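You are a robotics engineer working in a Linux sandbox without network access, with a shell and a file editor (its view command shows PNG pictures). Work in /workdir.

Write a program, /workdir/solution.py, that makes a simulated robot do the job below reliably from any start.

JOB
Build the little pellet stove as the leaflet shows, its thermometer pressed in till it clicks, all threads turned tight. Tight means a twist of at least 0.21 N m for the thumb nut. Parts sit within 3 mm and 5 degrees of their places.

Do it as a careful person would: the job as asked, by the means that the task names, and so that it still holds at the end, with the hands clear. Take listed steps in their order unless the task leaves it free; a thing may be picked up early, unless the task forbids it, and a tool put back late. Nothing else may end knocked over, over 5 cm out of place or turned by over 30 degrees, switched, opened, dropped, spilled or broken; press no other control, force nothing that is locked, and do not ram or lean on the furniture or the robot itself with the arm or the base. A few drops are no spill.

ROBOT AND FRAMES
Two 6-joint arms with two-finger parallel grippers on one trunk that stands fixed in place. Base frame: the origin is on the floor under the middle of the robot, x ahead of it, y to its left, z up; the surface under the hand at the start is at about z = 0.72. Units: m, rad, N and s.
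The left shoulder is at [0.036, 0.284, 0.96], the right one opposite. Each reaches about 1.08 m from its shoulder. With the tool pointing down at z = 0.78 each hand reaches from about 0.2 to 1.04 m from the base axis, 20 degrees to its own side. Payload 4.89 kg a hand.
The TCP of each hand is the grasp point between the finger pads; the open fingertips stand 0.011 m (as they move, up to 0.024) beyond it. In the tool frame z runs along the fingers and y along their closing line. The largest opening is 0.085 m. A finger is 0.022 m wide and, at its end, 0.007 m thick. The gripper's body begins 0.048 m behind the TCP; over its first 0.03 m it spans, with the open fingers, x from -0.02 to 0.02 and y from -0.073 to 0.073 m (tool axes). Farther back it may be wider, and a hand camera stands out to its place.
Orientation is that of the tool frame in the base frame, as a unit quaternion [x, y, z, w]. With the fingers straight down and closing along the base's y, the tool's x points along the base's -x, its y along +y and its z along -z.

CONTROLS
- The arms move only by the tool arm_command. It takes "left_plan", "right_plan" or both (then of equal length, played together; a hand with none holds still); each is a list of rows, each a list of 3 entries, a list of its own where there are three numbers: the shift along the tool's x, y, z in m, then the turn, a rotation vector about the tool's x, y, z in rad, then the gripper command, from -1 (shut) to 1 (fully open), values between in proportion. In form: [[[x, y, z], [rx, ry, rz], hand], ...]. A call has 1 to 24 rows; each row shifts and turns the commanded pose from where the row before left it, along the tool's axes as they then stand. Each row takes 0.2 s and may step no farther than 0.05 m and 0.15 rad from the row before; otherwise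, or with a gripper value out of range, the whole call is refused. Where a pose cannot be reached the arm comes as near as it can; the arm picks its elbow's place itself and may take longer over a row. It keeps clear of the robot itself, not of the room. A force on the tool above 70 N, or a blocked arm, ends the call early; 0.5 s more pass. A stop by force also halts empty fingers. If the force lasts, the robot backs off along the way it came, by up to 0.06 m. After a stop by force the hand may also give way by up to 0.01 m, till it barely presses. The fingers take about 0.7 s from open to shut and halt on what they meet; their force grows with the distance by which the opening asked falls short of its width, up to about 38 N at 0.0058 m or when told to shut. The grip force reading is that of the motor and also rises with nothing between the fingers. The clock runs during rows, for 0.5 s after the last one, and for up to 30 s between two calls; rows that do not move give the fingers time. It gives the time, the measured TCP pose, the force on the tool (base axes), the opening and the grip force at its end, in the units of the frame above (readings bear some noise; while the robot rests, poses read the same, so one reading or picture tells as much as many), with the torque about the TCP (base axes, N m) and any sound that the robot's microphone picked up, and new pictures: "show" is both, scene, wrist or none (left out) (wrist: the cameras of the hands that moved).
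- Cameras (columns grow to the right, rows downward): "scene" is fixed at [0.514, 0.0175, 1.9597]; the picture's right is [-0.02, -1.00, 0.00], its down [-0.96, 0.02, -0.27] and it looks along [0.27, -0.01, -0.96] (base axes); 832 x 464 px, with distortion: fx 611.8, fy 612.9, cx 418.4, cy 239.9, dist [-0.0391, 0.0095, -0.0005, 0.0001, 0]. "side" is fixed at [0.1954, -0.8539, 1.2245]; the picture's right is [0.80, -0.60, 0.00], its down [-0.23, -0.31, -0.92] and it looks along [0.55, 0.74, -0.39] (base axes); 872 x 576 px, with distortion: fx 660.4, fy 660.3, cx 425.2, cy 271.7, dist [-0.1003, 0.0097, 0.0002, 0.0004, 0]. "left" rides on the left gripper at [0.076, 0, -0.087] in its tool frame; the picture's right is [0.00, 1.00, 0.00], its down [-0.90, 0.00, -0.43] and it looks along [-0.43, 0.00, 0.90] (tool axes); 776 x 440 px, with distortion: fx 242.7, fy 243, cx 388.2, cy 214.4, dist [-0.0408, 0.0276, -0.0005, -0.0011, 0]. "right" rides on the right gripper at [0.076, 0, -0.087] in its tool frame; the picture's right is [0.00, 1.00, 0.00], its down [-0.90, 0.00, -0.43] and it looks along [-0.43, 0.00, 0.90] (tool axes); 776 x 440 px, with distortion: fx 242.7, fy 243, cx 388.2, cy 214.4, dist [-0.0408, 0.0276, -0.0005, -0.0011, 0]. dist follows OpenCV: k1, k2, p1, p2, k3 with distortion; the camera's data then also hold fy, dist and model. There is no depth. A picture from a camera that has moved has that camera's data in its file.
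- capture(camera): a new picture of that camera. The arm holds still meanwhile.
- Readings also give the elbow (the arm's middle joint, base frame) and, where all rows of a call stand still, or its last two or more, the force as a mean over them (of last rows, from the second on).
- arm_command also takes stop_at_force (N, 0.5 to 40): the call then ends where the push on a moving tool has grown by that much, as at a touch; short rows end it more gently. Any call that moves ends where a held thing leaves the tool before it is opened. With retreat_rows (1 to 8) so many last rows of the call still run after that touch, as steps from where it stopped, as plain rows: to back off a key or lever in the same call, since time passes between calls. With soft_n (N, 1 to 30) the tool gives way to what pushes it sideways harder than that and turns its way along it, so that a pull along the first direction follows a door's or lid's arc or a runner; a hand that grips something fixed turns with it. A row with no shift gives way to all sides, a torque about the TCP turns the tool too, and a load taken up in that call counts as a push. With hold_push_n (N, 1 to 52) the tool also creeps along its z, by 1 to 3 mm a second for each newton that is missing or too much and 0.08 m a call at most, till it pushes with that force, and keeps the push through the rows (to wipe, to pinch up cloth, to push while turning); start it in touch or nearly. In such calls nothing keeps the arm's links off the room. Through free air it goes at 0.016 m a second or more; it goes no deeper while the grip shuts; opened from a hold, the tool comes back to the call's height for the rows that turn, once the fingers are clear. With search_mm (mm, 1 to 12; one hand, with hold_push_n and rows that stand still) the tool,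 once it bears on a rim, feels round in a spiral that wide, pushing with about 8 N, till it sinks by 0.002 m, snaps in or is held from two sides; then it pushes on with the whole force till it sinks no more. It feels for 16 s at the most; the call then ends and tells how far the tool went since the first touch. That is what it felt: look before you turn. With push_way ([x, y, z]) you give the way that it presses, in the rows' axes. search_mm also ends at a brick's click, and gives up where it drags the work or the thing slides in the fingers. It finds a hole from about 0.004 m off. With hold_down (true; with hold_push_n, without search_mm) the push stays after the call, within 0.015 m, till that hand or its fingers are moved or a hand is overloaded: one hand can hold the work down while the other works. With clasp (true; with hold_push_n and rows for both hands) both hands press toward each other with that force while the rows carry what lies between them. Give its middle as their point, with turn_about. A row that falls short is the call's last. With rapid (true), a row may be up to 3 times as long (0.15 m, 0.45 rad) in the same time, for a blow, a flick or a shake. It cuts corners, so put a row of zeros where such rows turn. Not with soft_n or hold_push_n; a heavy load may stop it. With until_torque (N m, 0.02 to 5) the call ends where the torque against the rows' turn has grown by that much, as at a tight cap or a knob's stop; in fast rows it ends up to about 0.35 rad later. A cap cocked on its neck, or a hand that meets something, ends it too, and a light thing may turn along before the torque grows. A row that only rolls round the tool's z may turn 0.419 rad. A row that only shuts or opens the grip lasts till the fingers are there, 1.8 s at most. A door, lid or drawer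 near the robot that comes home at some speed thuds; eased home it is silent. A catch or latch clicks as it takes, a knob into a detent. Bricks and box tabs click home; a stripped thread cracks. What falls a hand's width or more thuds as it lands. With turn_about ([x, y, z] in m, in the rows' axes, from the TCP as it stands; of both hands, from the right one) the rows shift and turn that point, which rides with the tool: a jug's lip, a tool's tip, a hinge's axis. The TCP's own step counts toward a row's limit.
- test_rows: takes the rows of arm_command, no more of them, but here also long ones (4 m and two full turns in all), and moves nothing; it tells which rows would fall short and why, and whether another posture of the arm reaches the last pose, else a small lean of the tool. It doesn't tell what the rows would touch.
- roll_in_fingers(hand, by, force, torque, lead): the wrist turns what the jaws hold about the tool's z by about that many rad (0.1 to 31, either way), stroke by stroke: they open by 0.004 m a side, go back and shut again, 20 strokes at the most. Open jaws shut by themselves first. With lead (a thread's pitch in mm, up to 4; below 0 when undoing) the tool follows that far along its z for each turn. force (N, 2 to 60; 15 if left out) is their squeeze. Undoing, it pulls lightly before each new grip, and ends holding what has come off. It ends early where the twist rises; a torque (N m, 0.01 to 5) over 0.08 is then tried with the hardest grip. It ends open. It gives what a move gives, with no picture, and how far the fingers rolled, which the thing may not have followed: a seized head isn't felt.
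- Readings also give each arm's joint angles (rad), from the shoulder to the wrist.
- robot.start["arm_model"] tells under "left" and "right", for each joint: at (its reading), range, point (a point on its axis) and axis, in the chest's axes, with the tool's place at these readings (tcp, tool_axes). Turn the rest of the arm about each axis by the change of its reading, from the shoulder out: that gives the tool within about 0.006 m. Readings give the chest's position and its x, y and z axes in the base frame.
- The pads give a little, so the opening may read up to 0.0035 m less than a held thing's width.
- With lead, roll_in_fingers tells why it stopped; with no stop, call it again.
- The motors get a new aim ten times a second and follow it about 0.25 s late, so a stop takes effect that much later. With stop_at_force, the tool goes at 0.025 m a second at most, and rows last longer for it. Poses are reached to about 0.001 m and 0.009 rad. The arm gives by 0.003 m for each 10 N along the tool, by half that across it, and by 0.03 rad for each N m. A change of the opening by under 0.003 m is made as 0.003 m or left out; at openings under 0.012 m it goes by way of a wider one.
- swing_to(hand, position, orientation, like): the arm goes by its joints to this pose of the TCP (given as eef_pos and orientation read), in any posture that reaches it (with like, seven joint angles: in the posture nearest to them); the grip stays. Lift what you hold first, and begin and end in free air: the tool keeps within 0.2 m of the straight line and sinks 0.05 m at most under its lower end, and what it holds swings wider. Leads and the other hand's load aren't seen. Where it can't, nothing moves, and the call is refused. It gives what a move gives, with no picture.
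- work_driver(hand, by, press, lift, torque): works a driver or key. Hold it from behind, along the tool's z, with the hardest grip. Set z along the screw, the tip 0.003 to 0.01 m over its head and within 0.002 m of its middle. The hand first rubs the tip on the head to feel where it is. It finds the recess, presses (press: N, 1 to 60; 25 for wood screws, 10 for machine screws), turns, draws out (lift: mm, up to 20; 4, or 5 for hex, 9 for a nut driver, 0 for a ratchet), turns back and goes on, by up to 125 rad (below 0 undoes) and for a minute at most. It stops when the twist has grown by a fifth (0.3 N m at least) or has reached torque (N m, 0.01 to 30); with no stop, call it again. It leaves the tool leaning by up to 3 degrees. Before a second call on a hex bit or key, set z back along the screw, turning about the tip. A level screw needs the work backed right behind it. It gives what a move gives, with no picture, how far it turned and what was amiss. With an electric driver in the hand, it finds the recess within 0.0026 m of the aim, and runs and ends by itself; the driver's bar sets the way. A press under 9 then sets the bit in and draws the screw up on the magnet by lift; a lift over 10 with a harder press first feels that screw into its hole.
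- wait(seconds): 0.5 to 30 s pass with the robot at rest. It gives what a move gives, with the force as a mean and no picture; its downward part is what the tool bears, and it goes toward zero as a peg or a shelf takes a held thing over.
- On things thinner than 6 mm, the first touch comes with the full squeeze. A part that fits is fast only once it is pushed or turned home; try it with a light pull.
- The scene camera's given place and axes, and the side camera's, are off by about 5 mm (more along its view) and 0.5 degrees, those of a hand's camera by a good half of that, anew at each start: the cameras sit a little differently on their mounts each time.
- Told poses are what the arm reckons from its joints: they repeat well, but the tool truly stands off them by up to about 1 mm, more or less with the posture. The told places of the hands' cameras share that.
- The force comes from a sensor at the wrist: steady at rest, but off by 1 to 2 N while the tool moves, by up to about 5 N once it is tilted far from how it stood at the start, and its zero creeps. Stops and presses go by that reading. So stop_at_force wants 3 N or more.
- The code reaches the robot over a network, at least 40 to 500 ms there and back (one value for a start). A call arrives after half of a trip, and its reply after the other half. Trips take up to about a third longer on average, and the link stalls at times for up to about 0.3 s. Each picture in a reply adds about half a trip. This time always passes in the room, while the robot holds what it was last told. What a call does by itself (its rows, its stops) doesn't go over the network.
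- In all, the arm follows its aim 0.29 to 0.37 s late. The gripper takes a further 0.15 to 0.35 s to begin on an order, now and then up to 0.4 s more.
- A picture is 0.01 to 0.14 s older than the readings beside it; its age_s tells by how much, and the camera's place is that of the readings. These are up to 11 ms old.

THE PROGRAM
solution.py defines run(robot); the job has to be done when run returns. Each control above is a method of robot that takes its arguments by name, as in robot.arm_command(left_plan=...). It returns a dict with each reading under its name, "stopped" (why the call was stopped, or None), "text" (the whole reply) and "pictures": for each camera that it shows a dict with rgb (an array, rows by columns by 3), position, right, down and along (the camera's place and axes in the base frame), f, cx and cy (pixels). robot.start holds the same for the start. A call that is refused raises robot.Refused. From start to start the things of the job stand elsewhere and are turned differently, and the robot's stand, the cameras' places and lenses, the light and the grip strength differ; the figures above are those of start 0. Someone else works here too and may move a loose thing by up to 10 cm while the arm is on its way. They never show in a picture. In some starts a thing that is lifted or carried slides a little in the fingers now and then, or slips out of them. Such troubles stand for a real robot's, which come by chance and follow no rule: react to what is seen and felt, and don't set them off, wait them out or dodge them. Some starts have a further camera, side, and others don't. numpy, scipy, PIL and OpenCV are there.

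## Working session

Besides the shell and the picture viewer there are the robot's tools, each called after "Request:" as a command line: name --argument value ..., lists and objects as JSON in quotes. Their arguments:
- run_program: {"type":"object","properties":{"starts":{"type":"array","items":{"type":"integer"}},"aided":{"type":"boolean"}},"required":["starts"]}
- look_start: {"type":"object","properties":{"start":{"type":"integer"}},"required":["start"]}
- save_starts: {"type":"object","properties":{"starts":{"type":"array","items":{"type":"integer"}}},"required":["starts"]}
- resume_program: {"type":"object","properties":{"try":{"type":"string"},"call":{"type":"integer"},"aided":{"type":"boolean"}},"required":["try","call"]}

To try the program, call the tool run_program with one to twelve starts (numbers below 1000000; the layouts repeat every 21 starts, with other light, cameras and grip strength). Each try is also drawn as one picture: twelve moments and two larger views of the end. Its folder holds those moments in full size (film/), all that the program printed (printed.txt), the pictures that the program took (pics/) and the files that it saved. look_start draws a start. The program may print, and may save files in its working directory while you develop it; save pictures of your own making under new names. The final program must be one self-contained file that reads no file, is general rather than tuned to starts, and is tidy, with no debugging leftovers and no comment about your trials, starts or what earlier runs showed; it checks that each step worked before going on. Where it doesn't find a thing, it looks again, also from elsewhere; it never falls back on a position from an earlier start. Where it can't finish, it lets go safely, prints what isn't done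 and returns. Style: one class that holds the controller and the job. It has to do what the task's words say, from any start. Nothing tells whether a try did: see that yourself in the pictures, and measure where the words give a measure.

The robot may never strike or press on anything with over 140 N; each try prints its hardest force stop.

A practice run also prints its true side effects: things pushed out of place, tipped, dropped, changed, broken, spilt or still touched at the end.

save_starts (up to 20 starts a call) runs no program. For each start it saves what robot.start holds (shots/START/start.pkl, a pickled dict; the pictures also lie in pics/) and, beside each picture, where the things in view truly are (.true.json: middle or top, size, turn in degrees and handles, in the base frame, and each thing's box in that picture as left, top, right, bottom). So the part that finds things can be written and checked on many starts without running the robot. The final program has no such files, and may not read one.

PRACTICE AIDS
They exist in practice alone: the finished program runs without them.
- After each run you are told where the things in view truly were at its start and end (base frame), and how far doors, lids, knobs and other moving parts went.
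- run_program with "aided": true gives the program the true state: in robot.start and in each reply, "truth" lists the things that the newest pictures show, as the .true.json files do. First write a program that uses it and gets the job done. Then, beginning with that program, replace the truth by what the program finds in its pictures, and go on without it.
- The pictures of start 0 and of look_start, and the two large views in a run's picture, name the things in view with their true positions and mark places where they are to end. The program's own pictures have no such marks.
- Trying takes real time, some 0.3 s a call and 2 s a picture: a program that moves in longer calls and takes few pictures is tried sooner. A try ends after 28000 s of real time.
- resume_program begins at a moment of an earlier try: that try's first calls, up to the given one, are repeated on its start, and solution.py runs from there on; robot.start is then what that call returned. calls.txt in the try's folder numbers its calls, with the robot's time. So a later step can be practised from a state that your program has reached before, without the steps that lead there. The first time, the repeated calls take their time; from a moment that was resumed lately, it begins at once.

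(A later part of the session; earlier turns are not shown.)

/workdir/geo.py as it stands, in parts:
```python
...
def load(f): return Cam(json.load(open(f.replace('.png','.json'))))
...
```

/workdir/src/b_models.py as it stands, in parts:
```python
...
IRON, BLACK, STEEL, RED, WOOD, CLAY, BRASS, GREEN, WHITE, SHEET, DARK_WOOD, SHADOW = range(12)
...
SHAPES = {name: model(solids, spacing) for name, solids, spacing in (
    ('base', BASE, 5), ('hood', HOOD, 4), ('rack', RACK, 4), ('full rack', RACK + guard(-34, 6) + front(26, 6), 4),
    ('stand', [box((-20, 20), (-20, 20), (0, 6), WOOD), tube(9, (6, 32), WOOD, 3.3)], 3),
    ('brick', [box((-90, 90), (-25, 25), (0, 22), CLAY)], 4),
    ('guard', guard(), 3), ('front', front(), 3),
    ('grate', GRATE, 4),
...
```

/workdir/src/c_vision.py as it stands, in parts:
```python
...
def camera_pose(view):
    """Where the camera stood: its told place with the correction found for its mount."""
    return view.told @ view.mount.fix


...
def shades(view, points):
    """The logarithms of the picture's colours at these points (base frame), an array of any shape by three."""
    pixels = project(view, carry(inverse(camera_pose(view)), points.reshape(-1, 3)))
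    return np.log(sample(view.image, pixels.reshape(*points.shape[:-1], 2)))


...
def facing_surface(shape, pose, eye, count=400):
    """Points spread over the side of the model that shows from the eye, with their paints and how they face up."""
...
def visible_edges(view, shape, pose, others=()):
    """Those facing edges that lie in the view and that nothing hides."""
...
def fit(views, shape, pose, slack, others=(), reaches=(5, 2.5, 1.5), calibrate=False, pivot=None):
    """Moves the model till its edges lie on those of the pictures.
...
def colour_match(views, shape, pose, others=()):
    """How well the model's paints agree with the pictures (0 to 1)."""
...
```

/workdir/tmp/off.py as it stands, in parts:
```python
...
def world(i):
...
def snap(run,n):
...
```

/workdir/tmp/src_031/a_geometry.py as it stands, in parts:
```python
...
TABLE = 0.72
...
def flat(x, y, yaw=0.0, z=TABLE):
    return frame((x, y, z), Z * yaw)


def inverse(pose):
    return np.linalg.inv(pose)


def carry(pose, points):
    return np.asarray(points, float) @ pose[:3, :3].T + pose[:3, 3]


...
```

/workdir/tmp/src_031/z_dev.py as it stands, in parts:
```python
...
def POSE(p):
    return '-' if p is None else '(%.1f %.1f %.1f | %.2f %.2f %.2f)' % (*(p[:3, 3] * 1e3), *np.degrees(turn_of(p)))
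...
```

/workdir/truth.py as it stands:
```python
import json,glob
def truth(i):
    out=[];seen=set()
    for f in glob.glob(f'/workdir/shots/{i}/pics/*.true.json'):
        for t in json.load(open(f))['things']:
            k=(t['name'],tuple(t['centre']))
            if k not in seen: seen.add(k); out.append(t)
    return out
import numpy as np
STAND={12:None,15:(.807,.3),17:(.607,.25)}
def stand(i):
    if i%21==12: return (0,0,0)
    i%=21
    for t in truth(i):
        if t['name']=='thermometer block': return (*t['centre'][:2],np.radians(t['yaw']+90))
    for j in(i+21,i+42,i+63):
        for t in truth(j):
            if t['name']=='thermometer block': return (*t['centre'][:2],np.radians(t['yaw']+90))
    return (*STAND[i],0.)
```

View /workdir/runs/044_start267/snaps/0003.png

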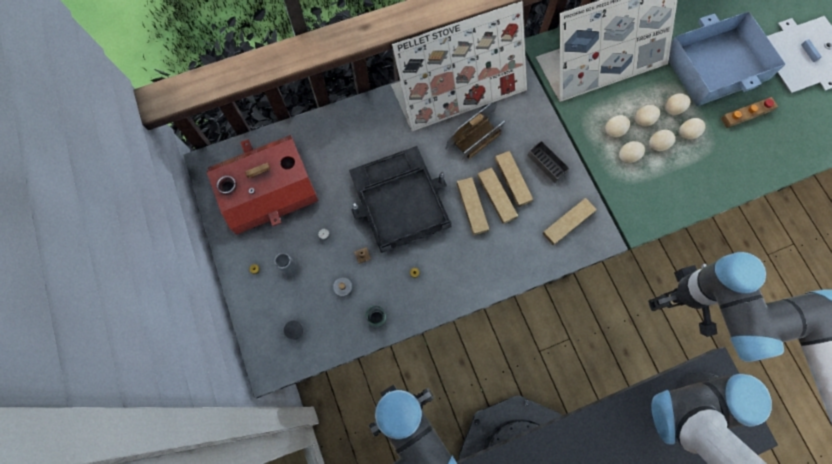

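View /workdir/runs/044_start267/snaps/0013.png

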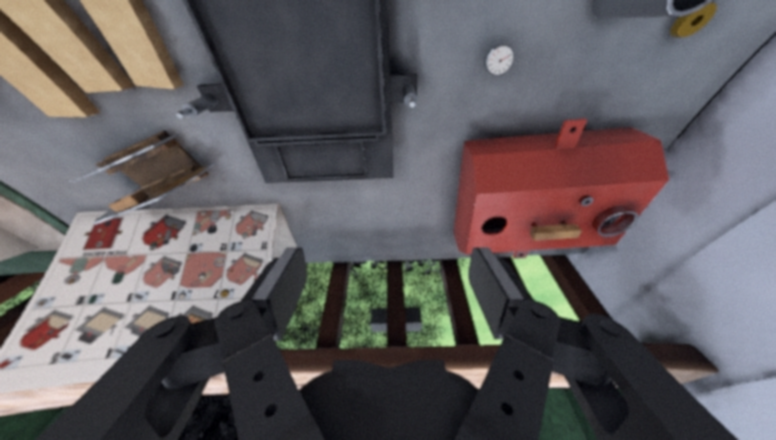

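```bash
cd /workdir; cat src/d_control.py; cat src/b_models.py | head -60
```

```text
# ---------------------------------------------------------------- the robot at work

FAST, CARRYING, NEAR, FEELING, CREEPING = 0.045, 0.03, 0.012, 0.003, 0.001  # lengths of a row
STILL = [0, 0, 0]
SENSOR_BACK = 0.14  # about a point so far behind the TCP the moment reads with the least noise


class StoveBuilder:
    """The controller and the job. One hand works at a time; a setback in a step is raised as a RuntimeError."""

    def __init__(self, robot):
        self.robot = robot
        self.hand = 'left'
        self.load = self.in_hand = self.held_width = self.turn = self.errand = None
        self.opening = dict.fromkeys(SIDES, WIDEST)
        self.mounts = {camera: Record(fix=np.eye(4), slack=np.repeat((shift, turn), 3)) for camera, shift, turn
                       in (('left', 0.003, 0.005), ('right', 0.003, 0.005), ('scene', 0.006, 0.009))}
        self.things, self.done = [], []
        self.table = self.base = self.home = self.places = None
        self.note(robot.start)
        self.middle = (self.tools['left'][:3, 3] + self.tools['right'][:3, 3]) / 2
        self.rests = {hand: self.rest_pose(hand, bearing(hand, self.tools[hand][:3, 3])[0]) for hand in SIDES}

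    # ------------------------------------------------------------ moving

    @property
    def tool(self):
        return self.tools[self.hand]

    def note(self, reply):
        """Keeps the readings of a reply."""
        self.reply = reply
        self.tools = {hand: frame(reply[f'{hand}_eef_pos'], Rotation.from_quat(reply[f'{hand}_orientation']).as_rotvec())
                      for hand in SIDES}
        self.width = reply[f'{self.hand}_gripper_width']
        self.force = np.array(reply[f'{self.hand}_contact_force'])
        self.moment = np.array(reply[f'{self.hand}_moment'])
        if self.load:
            self.load.pose = self.tool @ self.in_hand

    def grip_command(self):
        return 2 * self.opening[self.hand] / WIDEST - 1

    def is_empty(self):
        """Whether the fingers have come as far as they were told to shut."""
        return self.width < self.opening[self.hand] + 0.0009

    def play(self, rows, **options):
        """Plays rows on the working hand. Tells why it was stopped, if it was."""
        for first in range(0, len(rows), 24):
            self.note(self.robot.arm_command(**{f'{self.hand}_plan': rows[first:first + 24]}, **options))
            if self.load and (self.is_empty() or self.width < self.held_width - 0.0025 or 'left the tool' in self.reply['text']):
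                lost, self.load = self.load, None
                lost.known = False
                raise RuntimeError(f'the {lost.name} slipped out of the fingers')
            if self.reply['stopped']:
                return self.reply['stopped']
        return None

    def stand(self, rows=2, **options):
        return self.play([[STILL, STILL, self.grip_command()]] * rows, **options)

    def move(self, goal, step=NEAR, **options):
        """Goes straight to the goal. Tells why it was stopped, if it was."""
        return self.play(rows_along([self.tool, goal], step, self.grip_command()), **options)

    def nudge(self, *shifts, turn=STILL):
        """Makes these small steps (base axes), and then stands still for a steady reading."""
        rows = [[(shift @ self.tool[:3, :3]).tolist(), list(turn), self.grip_command()] for shift in shifts]
        self.play(rows + [[STILL, STILL, self.grip_command()]] * 3)

    def settle(self, goal):
        """Brings the load to the goal as nearly as the arm's steps of a millimetre allow."""
        if self.move(goal @ inverse(self.in_hand), 0.005, stop_at_force=6):
            return
        for _ in range(2):
            shift = np.round((goal - self.load.pose)[:3, 3] / 0.00105) * MM * (1, 1, 0)
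            turn = turn_of(inverse(self.tool) @ goal @ inverse(self.in_hand))
            turn *= abs(turn) > 0.006
            if shift.any() or turn.any():
                self.nudge(shift, turn=turn.tolist())
        LOG('    miss', POSE(inverse(goal) @ self.load.pose)) #D

    def set_fingers(self, opening):
        self.opening[self.hand] = min(WIDEST, opening)
        self.stand(1)

    def release(self, opening):
        self.load = None
        self.set_fingers(opening)

    def clearance(self, hand, poses, opening, load=None, in_hand=None, without=()):
        """The least gap between the arm, with its load, and all else in these poses; -1 if one is out of reach."""
        points = gripper(round(opening, 3)).points
        if load:
            points = np.vstack([points, carry(in_hand, load.shape.points[::2])])
        arms = [arm_balls(hand, pose) for pose in poses]
        if any(arm is None for arm in arms):
            return -1.0
        balls = np.vstack(arms + [np.c_[carry(pose, points), np.zeros(len(points))] for pose in poses])
        other = 'left' if hand == 'right' else 'right'
        idle = np.vstack([arm_balls(other, self.rests[other]), (*self.rests[other][:3, 3], 0.075), (0, 0, 0.9, 0.17)])
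        outer = np.vstack([arm[9:] for arm in arms] + [(*pose[:3, 3], 0.075) for pose in poses])
        gap = np.min(size(outer[:, None, :3] - idle[:, :3]) - outer[:, 3:] - idle[:, 3])
        for shape, pose in self.scenery(load, *without) + self.room():
            local = carry(inverse(pose), balls[:, :3])
            near = np.max(np.maximum(shape.low - local, local - shape.high), 1) < balls[:, 3] + 0.04
            if near.any():
                gap = min(gap, np.min(distance(shape, local[near]) - balls[near, 3]))
        return min(gap, 0.04)

    def route(self, goal):
        """Poses along a clear way to the goal. An empty hand keeps well up; a load stays low and off other things."""
        hand, opening, start = self.hand, max(self.width, self.opening[self.hand]), self.tool
        gap = partial(self.clearance, hand, opening=opening, load=self.load, in_hand=self.in_hand)
        needs = [min(0.01, gap([end])) - 0.003 for end in (start, goal)]
        if apart(start, goal) < 0.04 and angle_between(start, goal) < 0.4 and gap(line(start, goal)) > min(needs):
            return line(start, goal)
        rims = HAND_BALLS[:, None, :3] + HAND_BALLS[:, None, 3:] * np.array([X, -X, Y, -Y, Z])
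        carried = carry(self.in_hand, self.load.shape.points) if self.load else np.zeros((1, 3))
        hanging = np.vstack([carried, gripper(round(opening, 3)).points[::2], *rims])
        floor, slope = (TABLE, 1.5) if self.load else (TABLE + 0.11, 0.5)
        ground = relief(self.scenery(self.load), 0.02 if self.load else 0.035)

        def way(laps, spare, bulge):
            poses = np.array([drawn_in(hand, shifted(pose, Z * (max(start[2, 3], goal[2, 3]) - pose[2, 3])))
                              for pose in arc(hand, start, goal, laps, bulge)])
            places = poses[:, :3, 3]
            offsets = hanging @ poses[:, :3, :3].transpose(0, 2, 1)
            under = ground(places[:, None] + offsets).clip(floor)
            levels = np.max(under + spare - offsets[..., 2], 1)
            levels[[0, -1]] = np.maximum(levels[[0, -1]], (start[2, 3], goal[2, 3]))
            gone = np.cumsum(size(np.diff(places, axis=0, prepend=places[:1])))
            levels = cv2.dilate(levels, np.ones(3)).ravel()
            places[:, 2] = np.max(levels - slope * abs(gone[:, None] - gone), 1)
            risk = places[:, 2] - TABLE + 0.1 * (under[:, :len(carried)].max(1) > floor + 0.005)
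            if self.load:
                risk += np.any(abs(carry(inverse(self.table), places)[:, :2]) > np.subtract(TABLE_HALF, 0.05), 1)
            return np.diff(gone) @ (0.05 + risk[1:]), poses

        bulges = [np.zeros(2)] + [length * direction(k * np.pi / 4) for length in (0.07, 0.15, 0.25) for k in range(8)]
        for spare, laps in product((0.02, 0.07, 0.14), windings(hand, start, goal)):
            ways = (way(laps, spare, bulge) for bulge in bulges)
            for _, poses in sorted(ways, key=lambda way: way[0]) if self.load else ways:
                across = [drawn_in(hand, pose) for pose in poses]
                up, down = line(start, across[0]), line(across[-1], goal)
                if gap(up) > needs[0] and gap(down) > needs[1] and all(
                        gap(half) > min(0.012, gap(half[:1]) - 0.003)
                        for half in (across[:len(across) // 2], across[:len(across) // 2 - 1:-1])):
                    return up + across + down
        raise RuntimeError('there is no clear way')

    def travel(self, goal):
        if self.play(rows_along(self.route(goal), CARRYING if self.load else FAST, self.grip_command())):
            raise RuntimeError('the arm was stopped on its way')
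        if size((goal - self.tool)[:3, 3]) > 0.02 or angle_between(goal, self.tool) > 0.15:
            raise RuntimeError('the arm did not get where it was sent')

    @staticmethod
    def rest_pose(hand, heading):
        return flat(*shoulder(hand)[:2], heading, 1.08) @ frame(X * 0.29, Z * 0.45 * SIDES[hand]) @ DOWN

    def rest(self):
        """Takes the working hand out of the way."""
        self.opening[self.hand] = WIDEST if self.width > 0.06 else self.opening[self.hand]
        if size(self.tool[:3, 3] - self.rests[self.hand][:3, 3]) > 0.02:
            self.travel(self.rests[self.hand])

    def use(self, hand):
        if hand != self.hand:
            self.rest()
            self.hand = hand
            self.note(self.reply)

    # ------------------------------------------------------------ looking

    def view_of(self, camera, picture):
        hands = [camera] if camera in SIDES else SIDES
        view = make_view(picture, self.mounts[camera], [
            (gripper(round(min(WIDEST, self.reply[f'{hand}_gripper_width']), 3)), self.tools[hand]) for hand in hands])
        area, half = (flat(*self.middle[:2]), (0.3, 0.3)) if self.table is None else (self.table, TABLE_HALF)
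        eye = camera_pose(view)
        rays = np.c_[np.random.default_rng(0).uniform(-1, 1, (1200, 2)) * view.centre / view.focal, np.ones(1200)] @ eye[:3, :3].T
        ground = eye[:3, 3] + rays * (TABLE - eye[2, 3]) / rays[:, 2:]
        ground = ground[in_sight(view, ground)]
        bare = np.all(abs(carry(inverse(area), ground)[:, :2]) < half, 1) & in_sight(view, ground, self.scenery() + self.room())
        view.grey = commonest(shades(view, ground[bare] if bare.sum() > 20 else ground))
        SNAP(self, camera, view) #D
        return view

    def look(self):
        """A picture of the working hand's camera, taken at rest."""
        self.stand(show='wrist')
        return self.view_of(self.hand, self.reply['pictures'][self.hand])

    def overview(self):
        self.rest()
        return self.view_of('scene', self.robot.capture(camera='scene')['pictures']['scene'])

    def scenery(self, *without):
        """The models and poses of the known things, which may hide others."""
        return [(t.shape, t.pose) for t in self.things if t.known and not among(t, without)]

    def room(self):
        return [] if self.table is None else [(ROOM, self.table)]

# ---------------------------------------------------------------- the parts

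IRON, BLACK, STEEL, RED, WOOD, CLAY, BRASS, GREEN, WHITE, SHEET, DARK_WOOD, SHADOW = range(12)
TONES = np.array([-0.7, -1.8, np.nan, np.nan, np.nan, 0.7, np.nan, np.nan, 0.8, np.nan, np.nan, np.nan])
# For each paint its redness, blueness and brightness against the table's (as logarithms), then their spreads.
COLOURS = np.array([(0.0, 0.01, -0.6, 0.08, 0.06, 0.25), (0.2, 0.0, -1.2, 0.4, 0.15, 0.5),
                    (-0.04, 0.02, -0.05, 0.08, 0.06, 0.3), (0.63, -0.08, -0.25, 0.2, 0.1, 0.3),
                    (0.19, -0.27, -0.1, 0.08, 0.09, 0.22), (0.12, -0.27, 0.35, 0.07, 0.07, 0.2),
                    (0.18, -0.7, -0.15, 0.09, 0.2, 0.3), (-0.28, -0.12, -0.3, 0.16, 0.08, 0.3),
                    (0.02, -0.05, 0.47, 0.07, 0.07, 0.17), (0.07, -0.09, -0.2, 0.09, 0.1, 0.25),
                    (0.25, -0.32, -0.55, 0.12, 0.14, 0.35), (-0.16, -0.05, -0.75, 0.13, 0.07, 0.35)])
FAINT = 0.025


def mirrored(make):
    """The solids that make gives for the left side (1) and for the right side (-1)."""
    return make(1) + make(-1)


BASE = [box((-147, 142.5), (-115, 115), (19, 30), IRON), box((58.1, 62.2), (-91, 91), (30, 30.2), BLACK),
        box((62.2, 66), (-95, 95), (30, 44), IRON), *fence((-128.2, 54.1), (-102, 102), (30, 44), 4, IRON),
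        *fence((71.3, 130.5), (-66.6, 66.6), (30, 38), 3, IRON),
        *mirrored(lambda s: [box((58.1, 62.2), (s * 91, s * 95), (30, 44), IRON),
                             box((-17.6, 17.6), (s * 115, s * 152), (19, 28.5), IRON),
                             tube(8, (28.5, 79), IRON, at=(0, s * 140)), tube(4, (79, 98), STEEL, at=(0, s * 140)),
                             box((-146.4, -143.5), (s * 82, s * 113), (30, 55.6), IRON),
                             box((-139, -135.8), (s * 82, s * 113), (30, 55.6), IRON),
                             box((-143.5, -139), (s * 109.5, s * 113), (30, 55.6), IRON)])]
HOOD = [prism([(-110.5, 0), (110.5, 0), (110.5, 55), (70, 100), (-70, 100), (-110.5, 55)], 0, -134, 141, RED),
        box((-23, 47), (-8.7, 8.7), (116, 131.5), WOOD), tube(22, (100, 100.2), BLACK, at=(101, 0)),
        tube(28, (100, 114.5), STEEL, 24, (-90.3, 0)), tube(8, (100, 107), STEEL, 3, (-28.3, -46)),
        *mirrored(lambda s: [box((-14, 14), (s * 110.5, s * 152.5), (50, 55), RED),
                             tube(4.7, (55, 55.2), STEEL, at=(0, s * 140))])]
GRATE = [box((-25.2, 25.2), (-62.1, 62.1), (0, 3.8), IRON), *fence((-25.2, 25.2), (-62.1, 62.1), (0, 35.4), 2.5, IRON),
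         *(box((-18, 18), (y - 3, y + 3), (3.8, 3.9), BLACK) for y in np.linspace(-50, 50, 8))]
RACK = [box((-45, 45), (-70, 70), (0, 6), DARK_WOOD),
        *mirrored(lambda s: [box((s * a, s * b), (-70, 70), (6, 24), DARK_WOOD) for a, b in ((20, 29), (33, 42))])]


def guard(x=0, z=0):
    return [box((x - 1.5, x + 1.5), (-90, 90), (z, z + 52), SHEET)]


def front(x=0, z=0):
    outline = np.add([(-108, 0), (108, 0), (108, 55), (68, 100), (-68, 100), (-108, 55)], (0, z))
    return [prism(outline, 0, x - 1.5, x + 1.5, SHEET), box((x - 17, x - 1.5), (-24.5, 24.5), (z + 74, z + 94), WOOD)]


SHAPES = {name: model(solids, spacing) for name, solids, spacing in (
    ('base', BASE, 5), ('hood', HOOD, 4), ('rack', RACK, 4), ('full rack', RACK + guard(-34, 6) + front(26, 6), 4),
    ('stand', [box((-20, 20), (-20, 20), (0, 6), WOOD), tube(9, (6, 32), WOOD, 3.3)], 3),
    ('brick', [box((-90, 90), (-25, 25), (0, 22), CLAY)], 4),
    ('guard', guard(), 3), ('front', front(), 3),
    ('grate', GRATE, 4),
    ('nut', [tube(8, (0, 4), BRASS, 4.5), tube(14, (4, 15), BRASS, 4.5)], 2),
    ('thermometer', [tube(2.5, (0, 25), STEEL), tube(17, (25, 36.8), STEEL), tube(15.4, (36.8, 37), WHITE),
                     tube(1.4, (37, 37.2), BLACK)], 2),
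    ('hopper', [tube(21.2, (0, 12), STEEL, 18), tube(27.9, (12, 15), STEEL, 24.8), tube(27.9, (15, 57.3), GREEN, 24.8),
                tube(24.8, (12, 15), SHADOW, 18), tube(24.8, (15, 57.2), SHADOW, 24.75)], 3),
    ('lid', [tube(24, (0, 8), STEEL), tube(27.8, (8, 10.8), STEEL), tube(9.4, (10.8, 26), WOOD)], 3),
```

```bash
cd /workdir; cat > tmp/t50.py <<'EOF'
exec(open('/workdir/tmp/off.py').read())
b,v=snap('044_start267',3)
print('middle',b.middle, 'grey',v.grey, np.exp(v.grey))
d=pickle.load(open('/workdir/runs/044_start267/snaps/0003.pkl','rb'))
print(d['tools'])
P=flat(.9292,.1265,0.0)
sh=SHAPES['base']
for n in (3,11,13,15,17,31):
    b,v=snap('044_start267',n)
    f,share=fit([v],sh,P,(0.01,0.01,0.0003,0,0,0.06),(),(10,5,2.5,1.5))
    pts,paints,up=facing_surface(sh,f,camera_pose(v)[:3,3]); pts=carry(f,pts)
    s=shades(v,pts)-v.grey
    print(n,np.exp(v.grey).round(),POSE(f),'share',round(share,2),'colour',round(colour_match([v],sh,f),2),'part',visible_edges(v,sh,f).part, np.median(s[(paints==IRON)&(up>.5)],0).round(2))
EOF
./py tmp/t50.py; grep -h "find base" runs/044*/log.txt | awk '{print $1,$2,$3,$4,$5,$6,$7,$8}' | grep -E "^\[[0-9]\]" | head -30
```

```text
middle [ 0.593 -0.086  1.024] grey [4.582 4.509 4.304] [97.664 90.798 73.972]
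{'left': array([[-0.985, -0.173, -0.002,  0.339],
       [-0.173,  0.985, -0.004,  0.343],
       [ 0.002, -0.004, -1.   ,  1.08 ],
       [ 0.   ,  0.   ,  0.   ,  1.   ]]), 'right': array([[-0.993,  0.122,  0.002,  0.335],
       [ 0.122,  0.993,  0.004, -0.329],
       [-0.002,  0.004, -1.   ,  1.079],
       [ 0.   ,  0.   ,  0.   ,  1.   ]])}
3 [98. 91. 74.] (948.9 129.1 720.0 | 0.00 0.00 -0.29) share 0.57 colour 0.02 part 1.0 [-0.54 -0.4  -0.11]
11 [133. 139. 150.] (925.9 126.4 720.0 | 0.00 0.00 -0.33) share 0.44 colour 0.91 part 1.0 [-0.63 -0.64 -0.63]
13 [78. 81. 89.] (930.8 127.6 720.0 | 0.00 0.00 0.28) share 0.55 colour 0.53 part 0.7297297297297297 [-0.06 -0.07 -0.06]
15 [75. 78. 86.] (929.0 126.1 720.0 | 0.00 0.00 -0.24) share 0.49 colour 0.51 part 0.8560975609756097 [-0.05 -0.06 -0.06]
17 [130. 137. 147.] (926.4 127.0 720.0 | 0.00 0.00 0.66) share 0.43 colour 0.92 part 0.994577846630519 [-0.62 -0.64 -0.62]
31 [119. 124. 134.] (929.2 127.7 720.0 | 0.00 0.00 0.00) share 0.46 colour 0.92 part 0.9767441860465116 [-0.63 -0.64 -0.62]
[3] find base 0.53 of [0.51 0.33 0.53
[7] find base 0.53 of [0.53] (886.8 24.8
[3] find base 0.41 of [0.41 0.33 0.17
[7] find base 0.50 of [0.5] (933.6 131.2
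[3] find base 0.62 of [0.62 0.29 0.62
[7] find base 0.54 of [0.54] (881.9 29.8
[3] find base 0.61 of [0.34 0.33 0.59
[6] find base 0.49 of [0.49] (836.2 124.6
[3] find base 0.57 of [0.57 0.57 0.57
[5] find base 0.44 of [0.44] (889.8 25.8
[5] find base 0.44 of [0.44 0.14 0.4
[5] find base 0.44 of [0.44 0.44 0.13
[3] find base 0.60 of [0.6 0.33 0.26
[7] find base 0.47 of [0.47] (831.5 -20.3
[3] find base 0.48 of [0.29 0.44 0.39
[7] find base 0.70 of [0.7] (937.7 124.7
[3] find base 0.62 of [0.28 0.62 0.27
[6] find base 0.67 of [0.67] (834.1 28.3
[3] find base 0.59 of [0.3 0.23 0.58
[6] find base 0.62 of [0.62] (886.9 29.3
[3] find base 0.64 of [0.61 0.64 0.64
[7] find base 0.49 of [0.49] (575.2 -609.1
[3] find base 0.22 of [0.22 0.17 0.16
[3] find base 0.49 of [0.48 0.31 0.42
[6] find base 0.71 of [0.71] (883.2 125.0
```

```bash
cd /workdir; ls shots | wc -l; grep -n "self.middle" src/*.py | cut -c1-170; grep -n "TABLE_HALF =\|^TOP\|^ROOM" -A1 src/*.py; cat > tmp/t51.py <<'EOF'
exec(open('/workdir/tmp/off.py').read())
import os
for i in sorted(int(x) for x in os.listdir('/workdir/shots') if x.isdigit())[:42]:
    s=pickle.load(open(f'/workdir/shots/{i}/start.pkl','rb'))
    p=s['pictures']['scene']; e=np.array(p['position']); a=np.array(p['along'])
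    hit=e+a*(TABLE-e[2])/a[2]
    try: w=world(i)
    except Exception as x: print(i,x); continue
    print(i, (carry(inverse(w.table),hit)[:2]*1e3).round(), (carry(inverse(w.table),w.middle)[:2]*1e3).round())
EOF
./py tmp/t51.py
```

```text
30
src/d_control.py:21:        self.middle = (self.tools['left'][:3, 3] + self.tools['right'][:3, 3]) / 2
src/d_control.py:181:        area, half = (flat(*self.middle[:2]), (0.3, 0.3)) if self.table is None else (self.table, TABLE_HALF)
src/e_find.py:149:        area, half = (flat(*self.middle[:2]), (0.6, 0.6)) if self.table is None else (self.table, TABLE_HALF)
src/e_find.py:173:        known, pose = pose is not None, flat(*self.middle[:2]) if pose is None else pose
src/e_find.py:194:        if not self.find(self.base, view, flat(*self.middle[:2]), (0.6, 0.6)):
src/b_models.py:97:TABLE_HALF = 0.41, 0.6
src/b_models.py:98:TOP = model([box((-410, 410), (-600, 600), (-1, 0), SHEET)], 15)
src/b_models.py:99:ROOM = model([box((-410, 410), (-600, 600), (-60, 0), SHEET), box((-2000, 1000), (600, 900), (-720, 1500), WHITE),
src/b_models.py-100-              box((-620, -400), (570, 700), (-720, 1500), WHITE), box((420, 600), (-2000, 700), (-720, 330), WOOD),
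0 [-24. -19.] [-290. -116.]
1 [ -4. -54.] [-352. -155.]
2 [-45.  76.] [-238.  -72.]
3 [-119.  -53.] [-285.    8.]
4 [  -1. -108.] [-276. -102.]
5 [ -9. -51.] [-302.  -53.]
6 [20. -7.] [-286.  -70.]
7 [-87.  81.] [-205. -166.]
8 [-134.   17.] [-338.   -7.]
9 [-58. -43.] [-267. -131.]
10 [-24. 119.] [-229. -128.]
11 [-26.  36.] [-293.  -94.]
12 [-31.  -3.] [-257.   28.]
13 [-93. -25.] [-307.   -0.]
14 [-58. -30.] [-231. -105.]
15 [-133.   35.] [-369. -163.]
16 [-48.   4.] [-362.  -94.]
17 [ 23. -55.] [-50. -88.]
18 [-47. -21.] [-248.  -90.]
19 [74. -8.] [-224.  -93.]
20 [-54. -16.] [-271.  -98.]
21 [ -7. -23.] [-269. -126.]
22 [-29. -80.] [-363. -111.]
23 [-172.  -85.] [-171.  -74.]
24 [-112.  -63.] [-244.  -11.]
25 [-83. -10.] [-309.  -88.]
33 [-101.   72.] [-255.  -21.]
42 [-52.   0.] [-222. -139.]
54 [-111.   56.] [-257.  -23.]
75 [-22.  -3.] [-241.   35.]
```

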